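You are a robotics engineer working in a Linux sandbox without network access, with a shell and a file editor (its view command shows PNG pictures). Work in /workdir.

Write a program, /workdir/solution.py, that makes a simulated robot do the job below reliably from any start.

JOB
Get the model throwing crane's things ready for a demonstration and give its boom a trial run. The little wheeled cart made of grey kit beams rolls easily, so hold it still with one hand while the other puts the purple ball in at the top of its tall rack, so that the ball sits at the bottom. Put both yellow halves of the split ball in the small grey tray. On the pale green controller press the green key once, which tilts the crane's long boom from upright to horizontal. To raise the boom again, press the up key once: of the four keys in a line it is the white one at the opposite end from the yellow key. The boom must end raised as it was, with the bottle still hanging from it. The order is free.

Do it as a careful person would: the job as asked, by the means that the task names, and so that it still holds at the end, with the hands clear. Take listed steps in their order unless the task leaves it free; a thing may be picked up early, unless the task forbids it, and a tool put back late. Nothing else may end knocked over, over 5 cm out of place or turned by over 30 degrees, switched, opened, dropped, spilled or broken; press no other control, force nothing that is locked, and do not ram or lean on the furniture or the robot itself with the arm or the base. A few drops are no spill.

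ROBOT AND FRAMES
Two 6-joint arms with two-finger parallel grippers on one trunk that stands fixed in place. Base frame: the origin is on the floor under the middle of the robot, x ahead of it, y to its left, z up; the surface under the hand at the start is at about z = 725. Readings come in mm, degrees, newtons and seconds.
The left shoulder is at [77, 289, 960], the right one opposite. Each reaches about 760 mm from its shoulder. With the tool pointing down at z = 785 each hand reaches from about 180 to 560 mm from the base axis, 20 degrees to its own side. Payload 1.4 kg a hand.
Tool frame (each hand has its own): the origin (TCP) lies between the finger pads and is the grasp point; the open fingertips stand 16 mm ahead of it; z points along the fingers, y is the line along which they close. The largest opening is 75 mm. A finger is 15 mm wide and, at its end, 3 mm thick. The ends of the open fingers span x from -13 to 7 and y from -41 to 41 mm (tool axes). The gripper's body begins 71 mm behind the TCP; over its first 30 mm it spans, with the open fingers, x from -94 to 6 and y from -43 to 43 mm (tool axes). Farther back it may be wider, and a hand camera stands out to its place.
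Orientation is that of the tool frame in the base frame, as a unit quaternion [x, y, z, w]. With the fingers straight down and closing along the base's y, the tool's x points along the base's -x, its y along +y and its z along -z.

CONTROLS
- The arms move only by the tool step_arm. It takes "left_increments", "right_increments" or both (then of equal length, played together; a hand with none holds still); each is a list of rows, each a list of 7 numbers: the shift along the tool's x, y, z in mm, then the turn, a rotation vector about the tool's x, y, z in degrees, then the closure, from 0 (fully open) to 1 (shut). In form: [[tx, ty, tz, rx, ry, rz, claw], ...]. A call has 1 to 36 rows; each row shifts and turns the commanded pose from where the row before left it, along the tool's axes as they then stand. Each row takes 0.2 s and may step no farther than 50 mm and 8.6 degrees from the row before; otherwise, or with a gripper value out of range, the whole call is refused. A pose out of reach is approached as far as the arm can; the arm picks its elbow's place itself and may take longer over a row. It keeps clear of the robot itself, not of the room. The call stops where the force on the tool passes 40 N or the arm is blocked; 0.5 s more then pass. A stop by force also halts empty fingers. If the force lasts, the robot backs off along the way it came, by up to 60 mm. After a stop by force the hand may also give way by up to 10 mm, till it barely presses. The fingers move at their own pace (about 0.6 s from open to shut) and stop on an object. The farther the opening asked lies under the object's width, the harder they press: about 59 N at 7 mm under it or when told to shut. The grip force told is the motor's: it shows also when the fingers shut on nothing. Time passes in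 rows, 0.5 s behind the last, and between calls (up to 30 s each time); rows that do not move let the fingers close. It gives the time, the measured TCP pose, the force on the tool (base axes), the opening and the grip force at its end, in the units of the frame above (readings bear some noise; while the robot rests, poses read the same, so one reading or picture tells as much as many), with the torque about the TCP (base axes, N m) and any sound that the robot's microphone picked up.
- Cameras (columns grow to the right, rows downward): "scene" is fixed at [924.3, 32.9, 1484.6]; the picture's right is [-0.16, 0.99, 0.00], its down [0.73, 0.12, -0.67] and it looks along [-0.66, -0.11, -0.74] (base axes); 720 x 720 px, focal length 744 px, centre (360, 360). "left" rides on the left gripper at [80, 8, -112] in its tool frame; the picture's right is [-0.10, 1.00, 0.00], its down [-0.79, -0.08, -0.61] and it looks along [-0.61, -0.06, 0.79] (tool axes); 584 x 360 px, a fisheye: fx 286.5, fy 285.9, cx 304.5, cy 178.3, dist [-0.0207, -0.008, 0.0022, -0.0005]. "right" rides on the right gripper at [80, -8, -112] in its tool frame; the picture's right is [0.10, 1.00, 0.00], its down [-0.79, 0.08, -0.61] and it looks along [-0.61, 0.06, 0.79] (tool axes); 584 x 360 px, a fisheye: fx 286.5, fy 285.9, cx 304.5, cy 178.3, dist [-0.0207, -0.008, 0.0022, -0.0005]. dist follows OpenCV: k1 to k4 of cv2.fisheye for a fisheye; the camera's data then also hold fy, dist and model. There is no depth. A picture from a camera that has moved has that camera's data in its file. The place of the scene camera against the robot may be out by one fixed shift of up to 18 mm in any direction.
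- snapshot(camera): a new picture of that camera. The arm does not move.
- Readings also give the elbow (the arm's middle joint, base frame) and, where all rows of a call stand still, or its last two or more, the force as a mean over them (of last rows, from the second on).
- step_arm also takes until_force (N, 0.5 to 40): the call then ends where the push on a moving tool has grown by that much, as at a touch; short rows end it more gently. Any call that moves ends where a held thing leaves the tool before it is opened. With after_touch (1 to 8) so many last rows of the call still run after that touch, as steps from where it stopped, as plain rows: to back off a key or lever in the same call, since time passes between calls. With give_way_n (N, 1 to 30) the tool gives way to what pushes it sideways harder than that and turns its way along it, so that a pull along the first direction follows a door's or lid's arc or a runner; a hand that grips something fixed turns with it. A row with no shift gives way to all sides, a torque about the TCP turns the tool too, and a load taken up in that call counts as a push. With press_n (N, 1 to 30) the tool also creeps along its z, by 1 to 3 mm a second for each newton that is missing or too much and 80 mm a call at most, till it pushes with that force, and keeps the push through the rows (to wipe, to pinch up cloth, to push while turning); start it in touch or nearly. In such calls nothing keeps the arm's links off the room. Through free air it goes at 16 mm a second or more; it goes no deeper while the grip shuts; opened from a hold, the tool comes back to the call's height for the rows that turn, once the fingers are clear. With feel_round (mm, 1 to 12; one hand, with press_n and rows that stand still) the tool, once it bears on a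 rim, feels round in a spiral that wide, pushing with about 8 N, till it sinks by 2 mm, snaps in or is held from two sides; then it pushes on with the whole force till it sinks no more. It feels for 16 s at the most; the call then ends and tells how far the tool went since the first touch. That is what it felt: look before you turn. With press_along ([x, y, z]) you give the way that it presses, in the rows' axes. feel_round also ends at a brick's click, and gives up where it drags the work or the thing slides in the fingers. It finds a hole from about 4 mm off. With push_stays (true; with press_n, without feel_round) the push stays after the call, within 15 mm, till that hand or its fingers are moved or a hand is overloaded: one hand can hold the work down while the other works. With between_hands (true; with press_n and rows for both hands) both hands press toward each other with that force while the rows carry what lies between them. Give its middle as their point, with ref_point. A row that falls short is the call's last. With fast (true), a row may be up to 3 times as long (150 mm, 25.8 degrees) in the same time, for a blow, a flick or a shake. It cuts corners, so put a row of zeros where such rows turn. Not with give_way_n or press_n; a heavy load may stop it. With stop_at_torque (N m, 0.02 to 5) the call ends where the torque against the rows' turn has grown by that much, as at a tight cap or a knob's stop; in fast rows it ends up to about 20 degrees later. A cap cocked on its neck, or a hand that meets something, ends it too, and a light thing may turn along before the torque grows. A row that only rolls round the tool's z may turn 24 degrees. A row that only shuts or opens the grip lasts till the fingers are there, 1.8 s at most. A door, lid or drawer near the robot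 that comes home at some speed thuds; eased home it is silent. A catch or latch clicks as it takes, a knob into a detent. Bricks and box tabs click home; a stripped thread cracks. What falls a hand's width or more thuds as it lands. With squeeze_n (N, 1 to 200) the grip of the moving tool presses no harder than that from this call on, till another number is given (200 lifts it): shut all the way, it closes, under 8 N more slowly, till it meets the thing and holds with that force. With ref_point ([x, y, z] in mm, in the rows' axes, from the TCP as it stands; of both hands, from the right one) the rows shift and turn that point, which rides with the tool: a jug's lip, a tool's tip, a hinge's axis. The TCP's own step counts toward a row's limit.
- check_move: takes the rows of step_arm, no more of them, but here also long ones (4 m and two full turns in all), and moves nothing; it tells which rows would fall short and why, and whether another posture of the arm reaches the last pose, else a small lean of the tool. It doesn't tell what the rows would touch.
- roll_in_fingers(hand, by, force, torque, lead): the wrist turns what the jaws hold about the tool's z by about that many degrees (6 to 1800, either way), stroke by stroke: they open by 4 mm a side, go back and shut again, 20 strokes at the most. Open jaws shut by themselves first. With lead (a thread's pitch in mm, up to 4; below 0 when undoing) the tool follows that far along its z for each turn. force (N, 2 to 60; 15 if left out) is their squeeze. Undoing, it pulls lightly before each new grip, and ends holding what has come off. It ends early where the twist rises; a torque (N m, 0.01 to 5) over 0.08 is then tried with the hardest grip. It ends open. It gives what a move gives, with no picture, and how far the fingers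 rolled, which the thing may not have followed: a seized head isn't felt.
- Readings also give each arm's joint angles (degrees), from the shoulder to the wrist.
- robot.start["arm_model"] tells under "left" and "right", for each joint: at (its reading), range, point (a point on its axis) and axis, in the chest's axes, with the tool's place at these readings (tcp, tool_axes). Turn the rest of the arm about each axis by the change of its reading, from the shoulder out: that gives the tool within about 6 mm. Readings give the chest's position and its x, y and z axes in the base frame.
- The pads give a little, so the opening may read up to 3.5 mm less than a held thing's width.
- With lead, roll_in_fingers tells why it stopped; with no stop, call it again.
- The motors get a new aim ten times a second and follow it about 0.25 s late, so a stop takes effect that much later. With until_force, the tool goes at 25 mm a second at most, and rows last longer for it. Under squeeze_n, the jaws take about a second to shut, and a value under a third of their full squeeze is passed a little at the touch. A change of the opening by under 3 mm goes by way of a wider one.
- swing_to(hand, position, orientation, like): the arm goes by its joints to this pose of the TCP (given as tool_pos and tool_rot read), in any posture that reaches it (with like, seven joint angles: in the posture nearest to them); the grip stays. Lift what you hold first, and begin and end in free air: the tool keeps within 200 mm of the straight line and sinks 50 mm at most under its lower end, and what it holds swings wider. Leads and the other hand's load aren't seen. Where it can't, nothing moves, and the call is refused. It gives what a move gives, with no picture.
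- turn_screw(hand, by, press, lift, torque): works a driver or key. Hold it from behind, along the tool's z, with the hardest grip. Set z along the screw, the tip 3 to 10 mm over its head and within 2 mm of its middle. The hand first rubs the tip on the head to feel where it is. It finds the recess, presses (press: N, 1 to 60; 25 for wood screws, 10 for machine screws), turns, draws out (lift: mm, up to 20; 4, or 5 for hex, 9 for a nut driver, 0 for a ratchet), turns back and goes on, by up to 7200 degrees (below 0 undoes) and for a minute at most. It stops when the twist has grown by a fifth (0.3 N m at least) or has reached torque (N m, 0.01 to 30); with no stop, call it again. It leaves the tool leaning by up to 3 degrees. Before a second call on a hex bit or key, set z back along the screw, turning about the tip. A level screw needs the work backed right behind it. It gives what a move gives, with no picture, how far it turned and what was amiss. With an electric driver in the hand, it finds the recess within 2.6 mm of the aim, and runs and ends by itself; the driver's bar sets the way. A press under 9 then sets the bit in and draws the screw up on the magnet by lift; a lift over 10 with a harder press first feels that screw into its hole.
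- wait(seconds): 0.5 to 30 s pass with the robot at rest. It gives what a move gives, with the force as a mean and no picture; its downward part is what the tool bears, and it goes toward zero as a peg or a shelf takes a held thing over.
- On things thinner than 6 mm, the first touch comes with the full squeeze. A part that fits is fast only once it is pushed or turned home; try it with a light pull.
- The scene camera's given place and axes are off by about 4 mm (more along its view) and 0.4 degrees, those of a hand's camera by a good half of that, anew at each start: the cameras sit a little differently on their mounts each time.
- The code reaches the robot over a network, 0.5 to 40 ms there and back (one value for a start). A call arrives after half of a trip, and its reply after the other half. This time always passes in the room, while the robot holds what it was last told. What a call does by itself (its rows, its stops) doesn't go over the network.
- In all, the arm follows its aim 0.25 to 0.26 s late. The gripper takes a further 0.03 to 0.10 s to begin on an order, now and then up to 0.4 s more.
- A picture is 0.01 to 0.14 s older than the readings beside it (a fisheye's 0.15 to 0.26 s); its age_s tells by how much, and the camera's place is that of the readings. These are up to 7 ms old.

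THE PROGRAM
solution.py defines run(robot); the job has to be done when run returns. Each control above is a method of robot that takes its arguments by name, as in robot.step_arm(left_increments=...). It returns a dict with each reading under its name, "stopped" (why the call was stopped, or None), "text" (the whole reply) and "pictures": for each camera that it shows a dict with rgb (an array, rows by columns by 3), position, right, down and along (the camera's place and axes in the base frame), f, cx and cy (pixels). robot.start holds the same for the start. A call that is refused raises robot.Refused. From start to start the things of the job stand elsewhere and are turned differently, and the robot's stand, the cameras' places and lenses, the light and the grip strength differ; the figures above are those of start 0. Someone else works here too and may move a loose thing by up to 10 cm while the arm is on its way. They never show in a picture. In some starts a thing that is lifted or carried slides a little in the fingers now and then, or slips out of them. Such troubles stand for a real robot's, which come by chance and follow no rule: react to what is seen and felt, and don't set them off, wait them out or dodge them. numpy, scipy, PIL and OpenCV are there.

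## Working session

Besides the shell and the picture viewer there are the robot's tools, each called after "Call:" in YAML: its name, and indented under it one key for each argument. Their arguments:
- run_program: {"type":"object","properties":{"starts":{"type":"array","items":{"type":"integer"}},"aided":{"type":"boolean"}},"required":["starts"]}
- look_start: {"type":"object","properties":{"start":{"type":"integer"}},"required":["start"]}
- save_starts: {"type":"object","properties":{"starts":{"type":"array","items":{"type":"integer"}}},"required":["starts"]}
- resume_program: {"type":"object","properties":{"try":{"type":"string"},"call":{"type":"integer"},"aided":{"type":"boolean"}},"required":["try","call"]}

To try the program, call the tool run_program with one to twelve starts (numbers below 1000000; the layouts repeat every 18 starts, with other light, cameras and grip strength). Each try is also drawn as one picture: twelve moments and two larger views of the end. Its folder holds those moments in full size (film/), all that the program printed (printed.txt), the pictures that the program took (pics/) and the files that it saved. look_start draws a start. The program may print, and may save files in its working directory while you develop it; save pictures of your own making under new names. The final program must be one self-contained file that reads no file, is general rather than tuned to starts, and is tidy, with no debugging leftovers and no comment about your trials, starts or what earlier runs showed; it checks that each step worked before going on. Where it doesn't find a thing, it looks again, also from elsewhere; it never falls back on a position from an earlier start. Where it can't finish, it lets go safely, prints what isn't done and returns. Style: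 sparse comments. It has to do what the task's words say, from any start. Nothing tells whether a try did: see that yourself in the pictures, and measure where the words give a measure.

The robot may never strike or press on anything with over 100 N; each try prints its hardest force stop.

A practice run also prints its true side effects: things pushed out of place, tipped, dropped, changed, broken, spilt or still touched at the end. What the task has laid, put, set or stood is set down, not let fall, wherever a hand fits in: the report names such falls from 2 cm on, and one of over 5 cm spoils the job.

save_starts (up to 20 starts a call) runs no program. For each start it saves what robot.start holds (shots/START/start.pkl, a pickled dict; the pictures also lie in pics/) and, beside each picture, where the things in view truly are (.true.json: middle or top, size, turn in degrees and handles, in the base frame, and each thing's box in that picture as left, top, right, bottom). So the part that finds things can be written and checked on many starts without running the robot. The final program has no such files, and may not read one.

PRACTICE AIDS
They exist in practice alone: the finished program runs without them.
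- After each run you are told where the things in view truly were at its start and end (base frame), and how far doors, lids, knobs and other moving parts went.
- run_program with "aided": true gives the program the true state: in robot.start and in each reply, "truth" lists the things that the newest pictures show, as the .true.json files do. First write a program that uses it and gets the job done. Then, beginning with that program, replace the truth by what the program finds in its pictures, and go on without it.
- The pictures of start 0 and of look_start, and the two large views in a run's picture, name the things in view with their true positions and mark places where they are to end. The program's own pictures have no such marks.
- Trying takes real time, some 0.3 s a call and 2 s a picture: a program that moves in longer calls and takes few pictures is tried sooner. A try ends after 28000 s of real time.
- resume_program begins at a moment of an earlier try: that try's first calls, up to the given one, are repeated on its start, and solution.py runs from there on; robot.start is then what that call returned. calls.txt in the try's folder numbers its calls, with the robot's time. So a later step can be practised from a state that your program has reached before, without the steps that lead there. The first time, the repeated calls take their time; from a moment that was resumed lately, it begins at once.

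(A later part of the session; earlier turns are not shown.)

```bash
cd /workdir; sed -n 900,1429p solution.py
```

```text
    def let_go(self, opening):
        self.grip(opening)
        self.load = None

    def look(self):
        """A picture from the hand's camera, without the hand itself and what it holds."""
        view = View(self.cell.robot.snapshot(camera=self.side)["pictures"][self.side])
        view.pose = self.pose @ self.mount
        for side in (-1, 1):
            view.hide(self.pose((FINGER_CORNERS + [0, self.opening / 2, 0]) * [1, side, 1]))
        view.hide(self.pose(list(itertools.product((5, -94), (-48, 48), (-68, -110)))))
        if self.load:
            view.hide_ball(self.pose(self.load.in_tool), RADIUS + 6)
        return view


class RoundTarget:
    """The ball or a half as a hand's camera sees it; offset is how far that is from where it was planned for."""

    def __init__(self, thing):
        self.thing, self.name, self.planned, self.offset = thing, thing.name, thing.centre, np.zeros(3)

    def sight(self, view):
        found = find_rounds(view, self.thing.colour, [self.thing.opens], [self.planned + self.offset])
        offsets = [seen.centre - self.planned for seen in found]
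        if not offsets:
            raise Trouble(f"the hand does not see the {self.name}")
        self.offset = min(offsets, key=lambda offset: np.linalg.norm(offset - self.offset))
        return self.offset


class ModelTarget:
    """The same for a point on the cart, the tray or the controller."""

    def __init__(self, model, pose, point):
        self.model, self.name, self.point, self.offset = model, model.name, point, np.zeros(3)
        self.planned = self.pose = pose

    def sight(self, view):
        view = view_for(self.model, view)
        point, sigmas = self.pose(self.point), (4, 2.5, 2, 1.3, 1.3)
        ray = unit(point - view.pose.p)
        pose, match = max((self.model.fit(view, self.pose, sigmas[first:]) for first in (0, 2)), key=lambda fit: fit[1])
        for farther, spin in ((0, 0), (25, 0), (-25, 0), (0, 7), (0, -7)):
            if match < 0.5:
                guess, _ = self.model.track(view, Pose(point + farther * ray, turn(spin * ray)) @ self.pose.shifted(-point))
                pose, match = max((pose, match), self.model.fit(view, guess, sigmas), key=lambda fit: fit[1])
        if match < min(self.model.sure, 0.4) or abs(wrap(pose.yaw - self.planned.yaw)) > 14:
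            raise Trouble(f"the hand does not see the {self.name} where it was")
        self.pose, self.offset = pose, pose(self.point) - self.planned(self.point)
        return self.offset


# ---------------------------------------------------------------- the bench

WORLD = Pose([0, 0, 0])
BENCH = Box(WORLD, (-900, -900, 0), (1500, 900, TABLE))
STAND = [Box(WORLD, (-150, -420, 0), (150, 420, 885)), Box.rod((0, 0, 885), (0, 0, 1400), 45)]
UNSEEN = [Box(WORLD, (440, -900, 0), (1500, 900, 1500)), Box(WORLD, (300, -900, 0), (440, -250, 1150)),
          Box(WORLD, (300, 300, 0), (440, 900, 1150))]
BODIES = {
    CART: [((-59, -40, 0), (49, 44, 163)), ((-22, 26, 160), (18, 35, 178)), ((32, -28, 160), (48, 3, 213)),
           ((-43, 40, 0), (31, 87, 74)), ((-84, 16, 0), (72, 72, 57)), ((-65, -75, 0), (52, -38, 32)),
           ((40, 15, 55), (62, 82, 97))],
    CONTROLLER: [((-56, -45, 0), (56, 45, 47))],
    TRAY: [((-70, -43, 0), (70, -40, 35)), ((-70, 40, 0), (70, 43, 35)),
           ((-70, -43, 0), (-67, 43, 35)), ((67, -43, 0), (70, 43, 35))]}
SEAT = np.array([0.0, -6.0, 71.0])


def fixtures(controller):
    """What stands around the controller: the crane with its cable and the room that its boom sweeps, and the printer."""
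    crane = controller @ Pose([-251, -232, 0], turn([0, 0, 74]))
    cable = controller([(-72, -32, 13), (-121, -132, 80), (-157, -200, 143), (-188, -239, 167)])
    printer = controller @ Pose([380, -61, 0], turn([0, 0, 77]))
    return ([Box(crane, (-260, -62, -200), (420, 62, 260), 8), Box(crane, (-260, -30, 0), (800, 30, 750), 15),
             Box(crane, (-40, -100, 0), (100, 0, 20)), Box(printer, (0, -450, 0), (450, 0, 410), 8)]
            + [Box.rod(a, b, 10) for a, b in zip(cable, cable[1:])])


def in_tray(tray, centre):
    return (np.abs(tray.inverse()(centre) - [0, 0, 15]) < [58, 32, 35]).all()


def in_rack(view, cart):
    """Whether the picture shows the ball at the bottom of the rack."""
    rows, columns = np.nonzero(coloured(view, PURPLE))
    towards = cart(SEAT) - view.pose.p
    gap = np.linalg.norm(np.cross(view.rays(np.c_[columns, rows]), towards), axis=1)
    disc = np.pi * (RADIUS * view.focal[0] / np.linalg.norm(towards)) ** 2
    return (gap < RADIUS + 8).sum() > max(0.08 * disc, 0.85 * (gap < 2.5 * RADIUS).sum())


class Cell:
    """The robot and what it knows of the bench."""

    def __init__(self, robot):
        self.robot, self.readings = robot, robot.start
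        self.arms = self.left, self.right = Arm(self, "left"), Arm(self, "right")
        self.places, self.anchor = {}, None
        self.shift, self.sightings = np.zeros(3), 0
        self.ball, self.racked = None, False
        self.halves, self.stowed, self.hints = [], [], []
        self.reached, self.clicks, self.misses = [], 0, 0

    def step(self, **arguments):
        self.readings = self.robot.step_arm(**arguments)
        self.clicks += self.readings.get("heard", "").count("click")
        return self.readings["stopped"]

    def wait(self, seconds):
        self.readings = self.robot.wait(seconds=seconds)

    def recentre(self, offset):
        """Corrects the scene camera's place, and all that it has shown, by what a hand has seen from close by."""
        self.sightings += 1
        by = offset * [1, 1, 0] / self.sightings
        self.shift = self.shift + by
        self.places = {model: place.shifted(by) for model, place in self.places.items()}
        self.anchor = self.anchor.shifted(by)
        for thing in filter(None, [self.ball, *self.halves]):
            thing.centre = thing.centre + by

    def carrier(self, name):
        return next((arm for arm in self.arms if arm.load and arm.load.name == name), None)

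    def boxes(self, thing):
        if isinstance(thing, Model):
            return [Box(self.places[thing], low, high) for low, high in BODIES[thing]]
        if thing.opens > 0:
            return [Box.rod(thing.centre - 12 * UP + [x, y, 0], thing.centre - 12 * UP - [x, y, 0], 12)
                    for x, y in ((14, 0), (10, 10), (0, 14), (-10, 10))]
        return [Box.rod(thing.centre, thing.centre, RADIUS)]

    def obstacles(self, arm, but=()):
        stowed = [Round(self.places[TRAY](at), 1, 1) for at in self.stowed]
        things = [thing for thing in [*self.places, self.ball, *self.halves, *stowed] if thing and thing not in but]
        boxes = STAND + [box for thing in things for box in self.boxes(thing)]
        boxes += fixtures(self.anchor) if self.anchor else UNSEEN
        if CART not in self.places:
            boxes.append(Box(WORLD, (200, -500, 0), (900, 500, TABLE + 215)))
        if "arm" not in but:
            boxes += (self.right if arm is self.left else self.left).outline()
        return boxes + [BENCH] * (BENCH not in but)

    def scene(self):
        view = View(self.robot.snapshot(camera="scene")["pictures"]["scene"])
        view.pose = view.pose.shifted(self.shift)
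        for arm in self.arms:
            if arm.load:
                view.hide_ball(arm.pose(arm.load.in_tool), RADIUS + 35)
        return view

    def views(self):
        """Pictures for as long as more are wanted: the scene camera's, then the hands' of likely spots and of the rest."""
        yield self.scene()
        for arm in self.arms:
            arm.park()
        yield self.scene()
        for spot in self.hints + [np.array([x, y, TABLE]) for x in (440, 580) for y in (80, -80, -240, 240)]:
            yield from self.looks_at(spot)

    def looks_at(self, spot):
        """A hand camera's picture of a spot, if a hand gets there."""
        plan, arm = min(((plan_look(self, arm, spot), arm) for arm in self.arms), key=lambda way: way[0].cost)
        if plan.cost < 15:
            arm.travel(plan.posture)
            view = self.aligned(arm.look(), spot)
            arm.park()
            yield view

    def aligned(self, view, spot):
        """Brings a hand camera's picture into line with the scene camera's, by a known thing near the spot."""
        for model, place in sorted(self.places.items(), key=lambda item: np.linalg.norm(item[1].p - spot)):
            pose, match = model.track(view_for(model, view), place)
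            if match > model.sure + 0.1 and np.linalg.norm(rotvec(pose.R @ place.R.T)) < 9:
                view.pose = place @ pose.inverse() @ view.pose
                break
        return view

    def survey(self, *wanted):
        """Looks the bench over till the wanted things are seen, and notes where all that is seen stands."""
        missing = {*wanted, *(model.name for model in BODIES if model not in self.places)}
        missing -= {arm.load.name for arm in self.arms if arm.load}
        for view in self.views():
            self.hints = []
            for name, note in (*((model.name, partial(self.note_place, model)) for model in BODIES),
                               ("ball", self.note_ball), ("half", self.note_halves)):
                if name in missing or view.dist is None:
                    seen, hints = note(view)
                    missing -= {name} if seen else set()
                    self.hints += hints if name in missing else []
            self.anchor = self.anchor or self.places.get(CONTROLLER)
            if not missing:
                return
        raise Trouble("cannot find the " + " and the ".join(sorted(missing)))

    # Each of these returns whether the view has shown its thing, and else where a closer look is worth while.

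    def note_place(self, model, view):
        last = self.places.get(model)
        place = model.locate(view_for(model, view), last)
        if place:
            self.places[model] = place
        return place is not None, [last.p] if last else []

    def note_ball(self, view):
        found = find_rounds(view, PURPLE, [0])[:1]
        support = found[0].support if found else 0
        if support < 0.8 and CART in self.places and in_rack(view, self.places[CART]):
            self.ball, self.racked = None, True
        elif support > (0.8 if self.racked else 0.6):
            self.ball, self.racked = found[0], False
        return self.racked or support > 0.6, [ball.centre for ball in found or filter(None, [self.ball])]

    def note_halves(self, view):
        tray, free = self.places.get(TRAY), 2 - any(arm.load and arm.load.opens for arm in self.arms)
        found = find_rounds(view, GOLD, [1, -1])[:free]
        inside = [half for half in found if tray and in_tray(tray, half.centre)]
        outside = [half for half in found if half not in inside]
        self.halves = [half for half in outside if half.support > 0.55]
        if len(inside) > len(self.stowed) or len(inside) + len(self.halves) == free:
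            self.stowed = [tray.inverse()(half.centre) for half in inside]
        del self.stowed[free - len(self.halves):]
        return bool(self.halves) or len(self.stowed) == free, [half.centre for half in outside] + ([tray.p] if tray else [])


# ---------------------------------------------------------------- ways to reach things

POST, POST_LEAN, POST_IN_TOOL = np.array([-54.5, -30.5, 78.0]), turn([3.1, 0, 0]), np.array([-3.0, 0.0, 4.0])
MOUTH = np.array([0.0, 0.0, 197.0])


def option(cost, R, point, in_tool, back):
    """Puts a point of the tool on a point of the room, coming from a stand-off."""
    goal = Pose(point - R @ in_tool, R)
    return cost, goal.shifted(back), goal


def plan_look(cell, arm, spot):
    """Where the hand's camera sees a spot of the bench past the fingertips and the cart."""
    options, screens = [], cell.boxes(CART) if CART in cell.places else []
    for heading, tilt, roll, gap in itertools.product(range(-60, 61, 20), range(0, 61, 15), range(-90, 91, 45), (170, 250, 340)):
        _, pose, _ = option(0, aim(arm.heading_to(spot) + heading, tilt, roll), spot, gap * Z, 0)
        sight = np.linspace(spot, pose(arm.mount.p), 12)
        hidden = sum((box.distance(sight) < 25).mean() for box in screens)
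        options.append((0.02 * tilt + 0.01 * gap + 5 * hidden, pose, pose))
    return arm.choose(options, cell.obstacles(arm), arm.opening)


def plan_pick(cell, arm, thing):
    options, ahead = [], arm.heading_to(thing.centre)
    if thing.opens:
        ways = itertools.product(range(-120, 121, 8), range(-10, 51, 5), range(-20, 21, 10))
    else:
        ways = itertools.product(range(-90, 41, 13), range(0, 46, 9), range(-120, 121, 15))
    for heading, tilt, roll in ways:
        R = aim(ahead + heading, tilt, roll)
        if abs(R[2, 1]) < (0.2 if thing.opens >= 0 else 0.05):
            cost = abs(tilt - 8) * (0.08 if thing.opens < 0 else 0.02) + 30 * R[2, 1] ** 2
            options.append(option(cost, R, thing.centre, thing.in_tool, 30 * UP - 55 * R[:, 2]))
    return arm.choose(options, cell.obstacles(arm, but=[thing, BENCH]), 72, cell.boxes(thing) + [BENCH])


def free_spot(cell):
    """A place for the ball that both hands reach, with room around it."""
    obstacles, ways = cell.obstacles(cell.left, but=[cell.ball, BENCH, "arm"]), []
    for x, y in itertools.product((430, 480, 530, 580), range(-160, 81, 40)):
        ball = Round(np.array([x, y, TABLE + RADIUS]), 0, 1)
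        room = min(box.distance(ball.centre) for box in obstacles) - RADIUS
        if room > 10:
            ways.append((100 / room + sum(plan_pick(cell, arm, ball).cost for arm in cell.arms), ball))
    if not ways:
        raise Trouble("no free spot for the ball")
    return min(ways, key=lambda way: way[0])[1]


def plan_stow(cell, arm, half, picked):
    """Where in the tray the half goes, leaning little from how it lay when it was picked."""
    options, tray = [], cell.places[TRAY]
    for heading, tilt, roll in itertools.product(range(-120, 121, 10), range(-5, 46, 5), (-20, 0, 20)):
        R = aim(arm.heading_to(tray.p) + heading, tilt, roll)
        lean = np.degrees(np.arccos(np.clip(R[2] @ picked.R[2], -1, 1)))
        for slot in np.array([(x, 0, 6.0 if half.opens < 0 else 31.0) for x in (-31, 31)]):
            crowding = sum(max(0, 56 - np.linalg.norm((slot - at)[:2])) for at in cell.stowed)
            cost = 0.02 * abs(tilt - 5) + 30 * R[2, 1] ** 2 + (max(0, lean - 12) / 15) ** 2 + 0.3 * crowding
            options.append(option(cost, R, tray(slot), half.in_tool, 75 * UP - 10 * R[:, 2]))
    return arm.choose(options, cell.obstacles(arm, but=[half, BENCH]), 60, [BENCH], loaded=False)


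def plan_hold(cell, arm):
    options, cart = [], cell.places[CART]
    for skew, tilt in itertools.product(range(0, 61, 5), range(50, 76, 5)):
        R = cart.R @ POST_LEAN @ aim(skew, tilt, 0)
        options.append(option(0.03 * skew + 0.05 * abs(tilt - 65), R, cart(POST), POST_IN_TOOL, -80 * R[:, 2]))
    return arm.choose(options, cell.obstacles(arm, but=[CART]), 36, cell.boxes(CART))


def plan_drop(cell, arm):
    options, mouth = [], cell.places[CART](MOUTH)
    for heading, tilt, roll in itertools.product(range(-60, 61, 15), range(0, 41, 8), range(-90, 91, 15)):
        R = aim(arm.heading_to(mouth) + heading, tilt, roll)
        if abs(R[2, 1]) < 0.3 and (tilt or not heading):
            options.append(option(0.02 * tilt + 2 * abs(R[2, 1]), R, mouth, arm.load.in_tool, 65 * UP))
    return arm.choose(options, cell.obstacles(arm), 62)


def plan_press(cell, arm, key):
    """The shut fingers lean so that the camera beside them sees the keys and the display."""
    options, controller = [], cell.places[CONTROLLER]
    for heading, tilt in itertools.product(range(-25, 26, 5), range(31, 65, 3)):
        R = aim(arm.heading_to(controller(key)) + heading, tilt, 90)
        options.append(option(0.15 * abs(tilt - 58), R, controller(key), FINGERTIP, 65 * UP - 20 * R[:, 2]))
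    return arm.choose(options, cell.obstacles(arm, but=[CONTROLLER]), 0, cell.boxes(CONTROLLER))


# ---------------------------------------------------------------- the job

SQUEEZE = 15
TRIES = 7
HOVER = 13.0
STROKES = [(1, 28), (3.5, 30), (-1.5, 30), (1, 36)]


def pick(cell, arm, thing, plan):
    target = RoundTarget(thing)
    arm.grip(72)
    arm.arrive(plan, target)
    arm.close_in(plan, target, (0.62, 0.33, 0))
    arm.grip(0, SQUEEZE)
    if not 45 < arm.opening < 56:
        raise Trouble(f"the fingers did not close on the {thing.name}")
    arm.load, arm.picked = thing, Plan(0, plan.above, plan.goal.shifted(target.offset), plan.posture)
    cell.halves = [half for half in cell.halves if half is not thing]
    cell.ball = None if cell.ball is thing else cell.ball
    arm.back_out()


def pick_half(cell):
    """Picks the half that is easiest to get into the tray, with the arm that does that best."""
    ways = []
    for half, arm in itertools.product(cell.halves, cell.arms):
        plan = plan_pick(cell, arm, half)
        ways.append((plan.cost + (plan.cost < TOO_HARD and plan_stow(cell, arm, half, plan.goal).cost), arm, half, plan))
    _, arm, half, plan = min(ways, key=lambda way: way[0])
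    pick(cell, arm, half, plan)
    return arm


def stow(cell, arm):
    half, tray = arm.load, cell.places[TRAY]
    plan = plan_stow(cell, arm, half, arm.picked.goal)
    target = ModelTarget(TRAY, tray, tray.inverse()(plan.goal(half.in_tool)))
    arm.arrive(plan, target)
    arm.close_in(plan, target, (0.45, 0))
    arm.let_go(60)
    arm.back_out()
    found = find_rounds(arm.look(), GOLD, [half.opens], [target.pose(target.point)])
    seen = [target.pose.inverse()(half.centre) for half in found if in_tray(target.pose, half.centre)]
    seen = [at for at in seen if np.linalg.norm(at - target.point) < 25]
    if not seen:
        raise Trouble("the half is not seen in the tray")
    cell.stowed.append(seen[0])


def clear_halves(cell):
    for _ in range(3):
        cell.survey("tray", "half")
        if len(cell.stowed) == 2:
            return
        arm = cell.carrier("half") or pick_half(cell)
        stow(cell, arm)
        arm.park()
    raise Trouble("a half is still outside the tray")


def hold_cart(cell, arm):
    """Pinches the rack's corner post, centred and square to it, so that the fingers do not roll the cart."""
    plan, target = plan_hold(cell, arm), ModelTarget(CART, cell.places[CART], POST)
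    arm.grip(38)
    arm.arrive(plan, target)
    plan = plan.turned(target.pose.R @ target.planned.R.T, target.planned(POST))
    arm.close_in(plan, target, (0.62, 0.33, 0), within=1.5)
    arm.grip(0, 10)
    if not 5 < arm.opening < 18:
        raise Trouble("the fingers did not close on the cart's post")


def pass_ball(cell):
    """Has the left hand set the ball down on a free spot that the right one reaches."""
    arm, ball = cell.left, cell.ball
    if not arm.load:
        plan = plan_pick(cell, arm, free_spot(cell))
        pick(cell, arm, ball, plan_pick(cell, arm, ball))
        height = arm.picked.goal(ball.in_tool)[2] - TABLE - RADIUS
        arm.picked = Plan(0, plan.above, plan.goal.shifted(height * UP), plan.posture)
    put_back(cell)
    cell.survey("ball")


def load_ball(cell):
    holder, arm = cell.arms
    cell.survey("cart", "ball")
    if cell.racked:
        return
    if not arm.load:
        if holder.load or plan_pick(cell, arm, cell.ball).cost > TOO_HARD:
            pass_ball(cell)
        pick(cell, arm, cell.ball, plan_pick(cell, arm, cell.ball))
    hold_cart(cell, holder)
    plan, target = plan_drop(cell, arm), ModelTarget(CART, cell.places[CART], MOUTH)
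    arm.arrive(plan, target)
    arm.close_in(plan, target, (0.4, 0))
    arm.let_go(62)
    cell.wait(1.5)
    arm.back_out()
    cell.racked = in_rack(arm.look(), target.pose)
    if not cell.racked:
        raise Trouble("the ball is not seen at the bottom of the rack")


def press(cell, arm, key, outwards, depth):
    """One stroke on a key, aimed so far outwards of its middle."""
    plan, target = plan_press(cell, arm, key), ModelTarget(CONTROLLER, cell.places[CONTROLLER], key)
    arm.grip(0, 40)
    arm.arrive(plan, target)
    stroke, ahead = Stroke(arm, plan.goal.shifted(target.offset)), unit(plan.goal.R[:, 2] * [1, 1, 0])
    hover = plan.goal.shifted(target.offset + outwards * ahead - HOVER * stroke.way)
    # The joints stick, so a miss is mended by making the whole approach again.
    for _ in range(8):
        arm.way_out, *approach = stroke.poses(hover, 55 * (np.r_[0, eased(14)] - 1))
        arm.glide(arm.way_out)
        arm.play(approach, rest=1)
        if cell.clicks:
            break
        arm.aim_anew(target)
        miss = plan.goal(FINGERTIP) + target.offset + outwards * ahead - arm.pose(FINGERTIP)
        gap = miss[2] / stroke.way[2]
        aside = miss - gap * stroke.way
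        if abs(aside @ ahead) < 1.3 and np.linalg.norm(aside) < 4 and -4.5 < gap - HOVER < 6:
            arm.play(stroke.poses(hover, np.linspace(0, gap + depth, int((gap + depth) / 1.8) + 1)[1:]))
            break
        hover = hover.shifted(aside + (gap - HOVER) * stroke.way)
    else:
        raise Trouble("the fingertip does not come to rest over the key")
    arm.back_out()


def watch_display(cell, wanted):
    """Reads the display till it shows the wanted word, for as long as the boom may take; returns the last word read."""
    word, controller = None, cell.places[CONTROLLER]
    for _ in range(3):
        cell.wait(4)
        views = itertools.chain([cell.scene()], cell.looks_at(controller(DISPLAY)))
        word = next(filter(None, (read_display(view, controller) for view in views)), None)
        if word == wanted:
            break
    return word


def try_boom(cell):
    arm = cell.left
    for key, word in ((GREEN_KEY, "LEVEL"), (UP_KEY, "UP")):
        if word in cell.reached:
            continue
        if not cell.clicks:
            cell.survey("controller")
            press(cell, arm, key, *STROKES[cell.misses % len(STROKES)])
        shown = watch_display(cell, word)
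        # A key that has clicked is pressed again only if the display says that it did not take.
        if shown != word and (shown or not cell.clicks):
            cell.clicks, cell.misses = 0, cell.misses + 1
            raise Trouble(f"the display does not show {word}")
        if cell.clicks > 1:
            print(f"Not as asked: the {word} key bounced and clicked {cell.clicks} times.")
        cell.reached.append(word)
        cell.clicks = 0
        cell.wait(3)


def tidy(cell):
    """Frees the hands, except of what they still carry, and takes them clear of the bench."""
    for arm in cell.arms[::-1]:
        if arm.load and not arm.holds():
            arm.load = None
        if not arm.load and arm.claw == 1 and arm.opening > 4:
            arm.grip(min(72, arm.opening + 26))
        arm.park()


def put_back(cell):
    """Sets what a hand still carries down where it was picked up."""
    for arm in cell.arms:
        if arm.load:
            arm.travel(arm.picked.posture)
            arm.way_out = arm.picked.above
            arm.move(arm.picked.goal.shifted(25 * UP), within=3)
            arm.move(arm.picked.goal, within=2)
            arm.let_go(68)
    tidy(cell)


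def succeeds(cell, step):
    try:
        step(cell)
        return True
    except (Trouble, cell.robot.Refused) as trouble:
        print(f"{step.__name__}: {trouble}")
        return False


def attempt(cell, step):
    for _ in range(TRIES):
        done = succeeds(cell, step)
        any(succeeds(cell, tidy) for _ in range(3))
        if done:
            return True
    any(succeeds(cell, put_back) for _ in range(3))
    return False


def run(robot):
    cell = Cell(robot)
    steps = {clear_halves: "the halves are not both in the tray", load_ball: "the ball is not in the cart's rack",
             try_boom: "the boom has not been lowered and raised"}
    # The second round finds each thing done, or does it again.
    for _ in range(2):
        undone = [lack for step, lack in steps.items() if not attempt(cell, step)]
    print("Not done: " + "; ".join(undone) if undone else "All done.")
```

Call:
run_program:
  starts: [1034,1035,1036,1037,1038,1039,1040,1041,1042,1043,1044,1045]

```text
start 1034: the program ran to its end; ended at 325 s after 153 calls; force stops 0; side effects: none; picture: runs/044_start1034/film.png
truly, at the start (base frame, mm): ball cart middle [389.0, -108.0, 834.0], turned -105.0 degrees; plastic ball middle [524.0, -242.0, 751.0], turned 120.0 degrees; cart ball rack top [379.0, -112.0, 770.0], turned -105.0 degrees; half of a split ball middle [508.0, 175.0, 738.0], turned 69.0 degrees; grey scrap tray top [441.0, 93.0, 728.0], turned 123.0 degrees; half of a split ball middle [498.0, -34.0, 738.0], turned 137.0 degrees; level key middle [640.0, 30.0, 770.0], slid to -0.0 (shut 0.0, open 2.0); up key middle [652.0, 52.0, 770.0], slid to -0.0 (shut 0.0, open 2.0); ball gate middle [348.0, -101.0, 781.0], turned to 0.0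 degrees (shut 0.0, open 95.0); cart lamp key middle [443.0, -123.0, 796.0], slid to -0.0 (shut 0.0, open 2.0); cart front wheel middle [306.0, -142.0, 736.0], turned to 0.0 degrees (shut 0.0, open 360.0); cart wheel middle [406.0, -182.0, 753.0], turned to 0.0 degrees (shut 0.0, open 360.0); cart front wheel middle [334.0, -38.0, 736.0], turned to 0.0 degrees (shut 0.0, open 360.0); cart wheel middle [440.0, -53.0, 753.0], turned to 0.0 degrees (shut 0.0, open 360.0); scrap tray middle [441.0, 93.0, 742.0], turned 123.0 degrees; printer front flap middle [280.0, -456.0, 935.0], turned to -0.0 degrees (shut 0.0, open 88.0)
truly, at the end (base frame, mm): ball cart middle [391.0, -110.0, 834.0], turned -105.0 degrees; plastic ball middle [386.0, -114.0, 796.0], turned -128.0 degrees; cart ball rack top [381.0, -113.0, 770.0], turned -105.0 degrees; half of a split ball middle [459.0, 73.0, 742.0], turned -69.0 degrees; grey scrap tray top [440.0, 94.0, 728.0], turned 124.0 degrees; half of a split ball middle [411.0, 121.0, 742.0], turned -132.0 degrees; level key middle [640.0, 30.0, 770.0], slid to -0.0 (shut 0.0, open 2.0); up key middle [652.0, 52.0, 770.0], slid to -0.0 (shut 0.0, open 2.0); printer front flap middle [280.0, -456.0, 935.0], turned to -0.0 degrees (shut 0.0, open 88.0); ball gate middle [351.0, -102.0, 781.0], turned to 0.0 degrees (shut 0.0, open 95.0); cart front wheel middle [309.0, -143.0, 736.0], turned to -13.0 degrees (shut 0.0, open 360.0); cart wheel middle [409.0, -183.0, 753.0], turned to -6.0 degrees (shut 0.0, open 360.0); cart lamp key middle [446.0, -124.0, 796.0], slid to -0.0 (shut 0.0, open 2.0); cart front wheel middle [336.0, -40.0, 736.0], turned to -9.8 degrees (shut 0.0, open 360.0); scrap tray middle [440.0, 94.0, 742.0], turned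 124.0 degrees; cart wheel middle [442.0, -54.0, 753.0], turned to -4.5 degrees (shut 0.0, open 360.0)
truly, parts that move: level key slides from 0 (shut) to 2 (open) mm: -0 at the start, -0 to 2 on the way, -0 at the end; up key slides from 0 (shut) to 2 (open) mm: -0 at the start, -0 to 2 on the way, -0 at the end; ball gate turns from 0 (shut) to 95 (open) degrees: 0 at the start, 0 to 0 on the way, 0 at the end; cart lamp key slides from 0 (shut) to 2 (open) mm: -0 at the start, -0 to -0 on the way, -0 at the end; cart front wheel turns from 0 (shut) to 360 (open) degrees: 0 at the start, -0.9 to 0 on the way, -0.9 at the end; cart wheel turns from 0 (shut) to 360 (open) degrees: 0 at the start, -1.5 to 0 on the way, -1.5 at the end; cart front wheel turns from 0 (shut) to 360 (open) degrees: 0 at the start, -3.2 to 0 on the way, -3.2 at the end; cart wheel turns from 0 (shut) to 360 (open) degrees: 0 at the start, 0 to 0 on the way, 0 at the end
All done.

start 1035: the program ran to its end; ended at 334 s after 154 calls; force stops 0; side effects: none; picture: runs/044_start1035/film.png
truly, at the start (base frame, mm): ball cart middle [355.0, -113.0, 834.0], turned -85.0 degrees; plastic ball middle [494.0, -234.0, 751.0], turned -97.0 degrees; cart ball rack top [347.0, -120.0, 770.0], turned -85.0 degrees; half of a split ball middle [491.0, 158.0, 738.0], turned -53.0 degrees; grey scrap tray top [443.0, 85.0, 728.0], turned 133.0 degrees; half of a split ball middle [502.0, -35.0, 738.0], turned -135.0 degrees; level key middle [640.0, 30.0, 770.0], slid to -0.0 (shut 0.0, open 2.0); up key middle [652.0, 52.0, 770.0], slid to -0.0 (shut 0.0, open 2.0); ball gate middle [314.0, -120.0, 781.0], turned to 0.0 degrees (shut 0.0, open 95.0); cart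 lamp key middle [411.0, -108.0, 796.0], slid to -0.0 (shut 0.0, open 2.0); cart wheel middle [396.0, -176.0, 753.0], turned to 0.0 degrees (shut 0.0, open 360.0); cart front wheel middle [288.0, -172.0, 736.0], turned to 0.0 degrees (shut 0.0, open 360.0); cart front wheel middle [279.0, -66.0, 736.0], turned to 0.0 degrees (shut 0.0, open 360.0); cart wheel middle [384.0, -43.0, 753.0], turned to 0.0 degrees (shut 0.0, open 360.0); scrap tray middle [443.0, 85.0, 742.0], turned 133.0 degrees; printer front flap middle [279.0, -456.0, 935.0], turned to -0.0 degrees (shut 0.0, open 88.0)
truly, at the end (base frame, mm): ball cart middle [355.0, -113.0, 834.0], turned -85.0 degrees; plastic ball middle [347.0, -118.0, 796.0], turned 30.0 degrees; cart ball rack top [347.0, -120.0, 770.0], turned -85.0 degrees; half of a split ball middle [467.0, 69.0, 742.0], turned -171.0 degrees; grey scrap tray top [444.0, 90.0, 728.0], turned 133.0 degrees; half of a split ball middle [424.0, 109.0, 742.0], turned -85.0 degrees; level key middle [640.0, 30.0, 770.0], slid to -0.0 (shut 0.0, open 2.0); up key middle [652.0, 52.0, 770.0], slid to -0.0 (shut 0.0, open 2.0); printer front flap middle [279.0, -456.0, 935.0], turned to -0.0 degrees (shut 0.0, open 88.0); ball gate middle [314.0, -120.0, 781.0], turned to 0.0 degrees (shut 0.0, open 95.0); cart front wheel middle [288.0, -173.0, 736.0], turned to 1.1 degrees (shut 0.0, open 360.0); cart lamp key middle [411.0, -108.0, 796.0], slid to -0.0 (shut 0.0, open 2.0); cart wheel middle [396.0, -176.0, 753.0], turned to -0.3 degrees (shut 0.0, open 360.0); cart front wheel middle [278.0, -66.0, 736.0], turned to 1.1 degrees (shut 0.0, open 360.0); cart wheel middle [384.0, -43.0, 753.0], turned to 0.7 degrees (shut 0.0, open 360.0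); scrap tray middle [444.0, 90.0, 742.0], turned 133.0 degrees
truly, parts that move: level key slides from 0 (shut) to 2 (open) mm: -0 at the start, -0 to 2 on the way, -0 at the end; up key slides from 0 (shut) to 2 (open) mm: -0 at the start, -0 to 2 on the way, -0 at the end; ball gate turns from 0 (shut) to 95 (open) degrees: 0 at the start, 0 to 0 on the way, 0 at the end; cart lamp key slides from 0 (shut) to 2 (open) mm: -0 at the start, -0 to -0 on the way, -0 at the end; cart wheel turns from 0 (shut) to 360 (open) degrees: 0 at the start, -0.9 to 0 on the way, -0.3 at the end; cart front wheel turns from 0 (shut) to 360 (open) degrees: 0 at the start, -0.4 to 0 on the way, -0.4 at the end; cart front wheel turns from 0 (shut) to 360 (open) degrees: 0 at the start, -0.3 to 0.8 on the way, 0.8 at the end; cart wheel turns from 0 (shut) to 360 (open) degrees: 0 at the start, -0.2 to 0.7 on the way, 0.7 at the end
All done.

start 1036: the program ran to its end; ended at 367 s after 170 calls; force stops 0; side effects: none; picture: runs/044_start1036/film.png
truly, at the start (base frame, mm): ball cart middle [396.0, -152.0, 834.0], turned -114.0 degrees; plastic ball middle [543.0, -283.0, 751.0], turned -32.0 degrees; cart ball rack top [386.0, -154.0, 770.0], turned -114.0 degrees; half of a split ball middle [506.0, 163.0, 738.0], turned -144.0 degrees; grey scrap tray top [440.0, 96.0, 728.0], turned 138.0 degrees; half of a split ball middle [511.0, -62.0, 738.0], turned 69.0 degrees; level key middle [640.0, 30.0, 770.0], slid to -0.0 (shut 0.0, open 2.0); up key middle [652.0, 52.0, 770.0], slid to -0.0 (shut 0.0, open 2.0); ball gate middle [357.0, -138.0, 781.0], turned to 0.0 degrees (shut 0.0, open 95.0); cart lamp key middle [447.0, -175.0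, 796.0], slid to -0.0 (shut 0.0, open 2.0); cart wheel middle [401.0, -227.0, 753.0], turned to 0.0 degrees (shut 0.0, open 360.0); cart front wheel middle [309.0, -171.0, 736.0], turned to 0.0 degrees (shut 0.0, open 360.0); cart wheel middle [456.0, -105.0, 753.0], turned to 0.0 degrees (shut 0.0, open 360.0); cart front wheel middle [353.0, -73.0, 736.0], turned to 0.0 degrees (shut 0.0, open 360.0); scrap tray middle [440.0, 96.0, 742.0], turned 138.0 degrees; printer front flap middle [279.0, -456.0, 935.0], turned to -0.0 degrees (shut 0.0, open 88.0)
truly, at the end (base frame, mm): ball cart middle [394.0, -151.0, 834.0], turned -114.0 degrees; plastic ball middle [385.0, -151.0, 796.0], turned 90.0 degrees; cart ball rack top [384.0, -154.0, 770.0], turned -114.0 degrees; half of a split ball middle [459.0, 75.0, 742.0], turned 91.0 degrees; grey scrap tray top [436.0, 97.0, 728.0], turned 138.0 degrees; half of a split ball middle [412.0, 125.0, 742.0], turned 54.0 degrees; level key middle [640.0, 30.0, 770.0], slid to -0.0 (shut 0.0, open 2.0); up key middle [652.0, 52.0, 770.0], slid to -0.0 (shut 0.0, open 2.0); printer front flap middle [279.0, -456.0, 935.0], turned to -0.0 degrees (shut 0.0, open 88.0); ball gate middle [355.0, -138.0, 781.0], turned to 0.0 degrees (shut 0.0, open 95.0); cart front wheel middle [307.0, -172.0, 736.0], turned to 5.8 degrees (shut 0.0, open 360.0); cart wheel middle [400.0, -227.0, 753.0], turned to 1.7 degrees (shut 0.0, open 360.0); cart lamp key middle [446.0, -174.0, 796.0], slid to -0.0 (shut 0.0, open 2.0); cart front wheel middle [350.0, -74.0, 736.0], turned to 8.5 degrees (shut 0.0, open 360.0); cart wheel middle [454.0, -104.0, 753.0], turned to 4.1 degrees (shut 0.0, open 360.0); scrap tray middle [436.0, 97.0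, 742.0], turned 138.0 degrees
truly, parts that move: level key slides from 0 (shut) to 2 (open) mm: -0 at the start, -0 to 2 on the way, -0 at the end; up key slides from 0 (shut) to 2 (open) mm: -0 at the start, -0 to 2 on the way, -0 at the end; ball gate turns from 0 (shut) to 95 (open) degrees: 0 at the start, 0 to 0 on the way, 0 at the end; cart lamp key slides from 0 (shut) to 2 (open) mm: -0 at the start, -0 to -0 on the way, -0 at the end; cart wheel turns from 0 (shut) to 360 (open) degrees: 0 at the start, -0.7 to 0 on the way, -0.7 at the end; cart front wheel turns from 0 (shut) to 360 (open) degrees: 0 at the start, -1.2 to 0 on the way, -1.2 at the end; cart wheel turns from 0 (shut) to 360 (open) degrees: 0 at the start, -0.3 to 0.2 on the way, 0.1 at the end; cart front wheel turns from 0 (shut) to 360 (open) degrees: 0 at the start, 0 to 0 on the way, 0 at the end
All done.

start 1037: the program ran to its end; ended at 369 s after 159 calls; force stops 0; side effects: none; picture: runs/044_start1037/film.png
truly, at the start (base frame, mm): ball cart middle [424.0, -144.0, 834.0], turned -105.0 degrees; plastic ball middle [608.0, -310.0, 751.0], turned 127.0 degrees; cart ball rack top [414.0, -147.0, 770.0], turned -105.0 degrees; half of a split ball middle [520.0, 147.0, 738.0], turned -126.0 degrees; grey scrap tray top [467.0, 42.0, 728.0], turned -135.0 degrees; half of a split ball middle [537.0, -71.0, 738.0], turned -135.0 degrees; level key middle [675.0, -6.0, 770.0], slid to -0.0 (shut 0.0, open 2.0); up key middle [687.0, 17.0, 770.0], slid to -0.0 (shut 0.0, open 2.0); ball gate middle [384.0, -136.0, 781.0], turned to 0.0 degrees (shut 0.0, open 95.0); scrap tray middle [467.0, 42.0, 742.0], turned -135.0 degrees; cart front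 wheel middle [341.0, -177.0, 736.0], turned to 0.0 degrees (shut 0.0, open 360.0); cart front wheel middle [369.0, -74.0, 736.0], turned to 0.0 degrees (shut 0.0, open 360.0); cart lamp key middle [479.0, -158.0, 796.0], slid to -0.0 (shut 0.0, open 2.0); cart wheel middle [441.0, -218.0, 753.0], turned to 0.0 degrees (shut 0.0, open 360.0); cart wheel middle [476.0, -88.0, 753.0], turned to 0.0 degrees (shut 0.0, open 360.0); printer front flap middle [315.0, -491.0, 935.0], turned to -0.0 degrees (shut 0.0, open 88.0)
truly, at the end (base frame, mm): ball cart middle [429.0, -132.0, 834.0], turned -96.0 degrees; plastic ball middle [421.0, -139.0, 796.0], turned -69.0 degrees; cart ball rack top [420.0, -137.0, 770.0], turned -96.0 degrees; half of a split ball middle [445.0, 26.0, 742.0], turned 117.0 degrees; grey scrap tray top [465.0, 45.0, 728.0], turned -134.0 degrees; half of a split ball middle [485.0, 70.0, 742.0], turned -93.0 degrees; level key middle [675.0, -6.0, 770.0], slid to -0.0 (shut 0.0, open 2.0); up key middle [687.0, 17.0, 770.0], slid to -0.0 (shut 0.0, open 2.0); printer front flap middle [315.0, -491.0, 935.0], turned to -0.0 degrees (shut 0.0, open 88.0); ball gate middle [388.0, -131.0, 781.0], turned to 0.0 degrees (shut 0.0, open 95.0); cart front wheel middle [352.0, -178.0, 736.0], turned to -45.6 degrees (shut 0.0, open 360.0); cart front wheel middle [364.0, -71.0, 736.0], turned to 1.1 degrees (shut 0.0, open 360.0); cart wheel middle [457.0, -203.0, 753.0], turned to -9.7 degrees (shut 0.0, open 360.0); cart lamp key middle [485.0, -139.0, 796.0], slid to -0.0 (shut 0.0, open 2.0); cart wheel middle [472.0, -70.0, 753.0], turned to -0.2 degrees (shut 0.0, open 360.0); scrap tray middle [465.0, 45.0, 742.0], turned -134.0 degrees
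truly, parts that move: level key slides from 0 (shut) to 2 (open) mm: -0 at the start, -0 to 2 on the way, -0 at the end; up key slides from 0 (shut) to 2 (open) mm: -0 at the start, -0 to 2 on the way, -0 at the end; ball gate turns from 0 (shut) to 95 (open) degrees: 0 at the start, 0 to 0 on the way, 0 at the end; cart front wheel turns from 0 (shut) to 360 (open) degrees: 0 at the start, 0 to 0 on the way, 0 at the end; cart front wheel turns from 0 (shut) to 360 (open) degrees: 0 at the start, 0 to 0 on the way, 0 at the end; cart lamp key slides from 0 (shut) to 2 (open) mm: -0 at the start, -0 to -0 on the way, -0 at the end; cart wheel turns from 0 (shut) to 360 (open) degrees: 0 at the start, 0 to 0 on the way, 0 at the end; cart wheel turns from 0 (shut) to 360 (open) degrees: 0 at the start, 0 to 0 on the way, 0 at the end
clear_halves: the half has shifted
All done.

start 1038: the program ran to its end; ended at 334 s after 144 calls; force stops 0; side effects: none; picture: runs/044_start1038/film.png
truly, at the start (base frame, mm): ball cart middle [355.0, -54.0, 834.0], turned -126.0 degrees; plastic ball middle [496.0, -134.0, 751.0], turned -160.0 degrees; cart ball rack top [344.0, -54.0, 770.0], turned -126.0 degrees; half of a split ball middle [511.0, 254.0, 738.0], turned -155.0 degrees; grey scrap tray top [450.0, 158.0, 728.0], turned -54.0 degrees; half of a split ball middle [502.0, 35.0, 738.0], turned -135.0 degrees; level key middle [639.0, 100.0, 770.0], slid to -0.0 (shut 0.0, open 2.0); up key middle [652.0, 123.0, 770.0], slid to -0.0 (shut 0.0, open 2.0); ball gate middle [320.0, -32.0, 781.0], turned to 0.0 degrees (shut 0.0, open 95.0); cart lamp key middle [401.0, -87.0, 796.0], slid to -0.0 (shut 0.0, open 2.0); cart front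 wheel middle [266.0, -55.0, 736.0], turned to 0.0 degrees (shut 0.0, open 360.0); cart wheel middle [344.0, -129.0, 753.0], turned to 0.0 degrees (shut 0.0, open 360.0); cart front wheel middle [328.0, 31.0, 736.0], turned to 0.0 degrees (shut 0.0, open 360.0); cart wheel middle [423.0, -21.0, 753.0], turned to 0.0 degrees (shut 0.0, open 360.0); scrap tray middle [450.0, 158.0, 742.0], turned -54.0 degrees; printer front flap middle [280.0, -385.0, 935.0], turned to -0.0 degrees (shut 0.0, open 88.0)
truly, at the end (base frame, mm): ball cart middle [354.0, -54.0, 834.0], turned -126.0 degrees; plastic ball middle [346.0, -52.0, 796.0], turned -81.0 degrees; cart ball rack top [344.0, -54.0, 770.0], turned -126.0 degrees; half of a split ball middle [427.0, 182.0, 742.0], turned -117.0 degrees; grey scrap tray top [450.0, 158.0, 728.0], turned -54.0 degrees; half of a split ball middle [470.0, 133.0, 742.0], turned 164.0 degrees; level key middle [639.0, 100.0, 770.0], slid to -0.0 (shut 0.0, open 2.0); up key middle [652.0, 123.0, 770.0], slid to -0.0 (shut 0.0, open 2.0); printer front flap middle [280.0, -385.0, 935.0], turned to -0.0 degrees (shut 0.0, open 88.0); cart wheel middle [344.0, -129.0, 753.0], turned to 0.9 degrees (shut 0.0, open 360.0); cart lamp key middle [400.0, -87.0, 796.0], slid to -0.0 (shut 0.0, open 2.0); ball gate middle [319.0, -32.0, 781.0], turned to 0.0 degrees (shut 0.0, open 95.0); cart front wheel middle [265.0, -55.0, 736.0], turned to 2.2 degrees (shut 0.0, open 360.0); cart front wheel middle [328.0, 32.0, 736.0], turned to 2.2 degrees (shut 0.0, open 360.0); scrap tray middle [450.0, 158.0, 742.0], turned -54.0 degrees; printer paper drawer middle [373.0, -435.0, 776.0], slid to 0.0 (shut 0.0, open 310.0)
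truly, parts that move: level key slides from 0 (shut) to 2 (open) mm: -0 at the start, -0 to 2 on the way, -0 at the end; up key slides from 0 (shut) to 2 (open) mm: -0 at the start, -0 to 2 on the way, -0 at the end; ball gate turns from 0 (shut) to 95 (open) degrees: 0 at the start, 0 to 0 on the way, 0 at the end; cart lamp key slides from 0 (shut) to 2 (open) mm: -0 at the start, -0 to -0 on the way, -0 at the end; cart front wheel turns from 0 (shut) to 360 (open) degrees: 0 at the start, 0 to 0 on the way, 0 at the end; cart wheel turns from 0 (shut) to 360 (open) degrees: 0 at the start, 0 to 0.9 on the way, 0.9 at the end; cart front wheel turns from 0 (shut) to 360 (open) degrees: 0 at the start, 0 to 1 on the way, 1 at the end; cart wheel turns from 0 (shut) to 360 (open) degrees: 0 at the start, 0 to 0.1 on the way, 0.1 at the end
All done.

start 1039: the program ran to its end; ended at 302 s after 138 calls; force stops 0; side effects: none; picture: runs/044_start1039/film.png
truly, at the start (base frame, mm): ball cart middle [405.0, -168.0, 834.0], turned -134.0 degrees; plastic ball middle [530.0, -233.0, 751.0], turned 87.0 degrees; cart ball rack top [395.0, -167.0, 770.0], turned -134.0 degrees; half of a split ball middle [504.0, 199.0, 738.0], turned 152.0 degrees; grey scrap tray top [437.0, 91.0, 728.0], turned 164.0 degrees; half of a split ball middle [502.0, -35.0, 738.0], turned -135.0 degrees; level key middle [640.0, 30.0, 770.0], slid to -0.0 (shut 0.0, open 2.0); up key middle [652.0, 52.0, 770.0], slid to -0.0 (shut 0.0, open 2.0); ball gate middle [374.0, -142.0, 781.0], turned to 0.0 degrees (shut 0.0, open 95.0); scrap tray middle [437.0, 91.0, 742.0], turned 164.0 degrees; cart lamp key middle [446.0, -208.0, 796.0], slid to -0.0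 (shut 0.0, open 2.0); cart front wheel middle [317.0, -157.0, 736.0], turned to 0.0 degrees (shut 0.0, open 360.0); cart front wheel middle [391.0, -80.0, 736.0], turned to 0.0 degrees (shut 0.0, open 360.0); cart wheel middle [384.0, -241.0, 753.0], turned to 0.0 degrees (shut 0.0, open 360.0); angle sensor cable middle [586.0, 183.0, 810.0]; cart wheel middle [477.0, -145.0, 753.0], turned to 0.0 degrees (shut 0.0, open 360.0)
truly, at the end (base frame, mm): ball cart middle [409.0, -173.0, 834.0], turned -134.0 degrees; plastic ball middle [398.0, -170.0, 796.0], turned 160.0 degrees; cart ball rack top [399.0, -171.0, 770.0], turned -134.0 degrees; half of a split ball middle [398.0, 94.0, 742.0], turned 138.0 degrees; grey scrap tray top [436.0, 91.0, 728.0], turned 165.0 degrees; half of a split ball middle [472.0, 82.0, 742.0], turned -72.0 degrees; level key middle [639.0, 30.0, 770.0], slid to -0.0 (shut 0.0, open 2.0); up key middle [652.0, 52.0, 770.0], slid to -0.0 (shut 0.0, open 2.0); printer front flap middle [280.0, -456.0, 935.0], turned to -0.0 degrees (shut 0.0, open 88.0); ball gate middle [377.0, -146.0, 781.0], turned to 0.0 degrees (shut 0.0, open 95.0); cart front wheel middle [320.0, -161.0, 736.0], turned to -6.4 degrees (shut 0.0, open 360.0); cart wheel middle [388.0, -245.0, 753.0], turned to -12.4 degrees (shut 0.0, open 360.0); cart lamp key middle [450.0, -212.0, 796.0], slid to -0.0 (shut 0.0, open 2.0); cart front wheel middle [394.0, -84.0, 736.0], turned to -10.7 degrees (shut 0.0, open 360.0); scrap tray middle [436.0, 91.0, 742.0], turned 165.0 degrees; cart wheel middle [481.0, -149.0, 753.0], turned to -10.4 degrees (shut 0.0, open 360.0)
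truly, parts that move: level key slides from 0 (shut) to 2 (open) mm: -0 at the start, -0 to 2 on the way, -0 at the end; up key slides from 0 (shut) to 2 (open) mm: -0 at the start, -0 to 2 on the way, -0 at the end; ball gate turns from 0 (shut) to 95 (open) degrees: 0 at the start, 0 to 0 on the way, 0 at the end; cart lamp key slides from 0 (shut) to 2 (open) mm: -0 at the start, -0 to -0 on the way, -0 at the end; cart front wheel turns from 0 (shut) to 360 (open) degrees: 0 at the start, 0 to 0 on the way, 0 at the end; cart front wheel turns from 0 (shut) to 360 (open) degrees: 0 at the start, 0 to 0 on the way, 0 at the end; cart wheel turns from 0 (shut) to 360 (open) degrees: 0 at the start, 0 to 0 on the way, 0 at the end; cart wheel turns from 0 (shut) to 360 (open) degrees: 0 at the start, 0 to 0 on the way, 0 at the end
All done.

start 1040: the program ran to its end; ended at 334 s after 153 calls; force stops 0; side effects: none; picture: runs/044_start1040/film.png
truly, at the start (base frame, mm): ball cart middle [353.0, -144.0, 834.0], turned -105.0 degrees; plastic ball middle [525.0, -288.0, 751.0], turned 155.0 degrees; cart ball rack top [344.0, -147.0, 770.0], turned -105.0 degrees; half of a split ball middle [495.0, 115.0, 738.0], turned -63.0 degrees; grey scrap tray top [400.0, 52.0, 728.0], turned 131.0 degrees; half of a split ball middle [467.0, -71.0, 738.0], turned -135.0 degrees; level key middle [604.0, -6.0, 770.0], slid to -0.0 (shut 0.0, open 2.0); up key middle [617.0, 17.0, 770.0], slid to -0.0 (shut 0.0, open 2.0); cart lamp key middle [408.0, -158.0, 796.0], slid to -0.0 (shut 0.0, open 2.0); ball gate middle [313.0, -136.0, 781.0], turned to 0.0 degrees (shut 0.0, open 95.0); cart wheel middle [370.0, -218.0, 753.0], turned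 to 0.0 degrees (shut 0.0, open 360.0); cart front wheel middle [271.0, -177.0, 736.0], turned to 0.0 degrees (shut 0.0, open 360.0); cart wheel middle [405.0, -88.0, 753.0], turned to 0.0 degrees (shut 0.0, open 360.0); scrap tray middle [400.0, 52.0, 742.0], turned 131.0 degrees; cart front wheel middle [298.0, -74.0, 736.0], turned to 0.0 degrees (shut 0.0, open 360.0); angle sensor cable middle [551.0, 147.0, 810.0]
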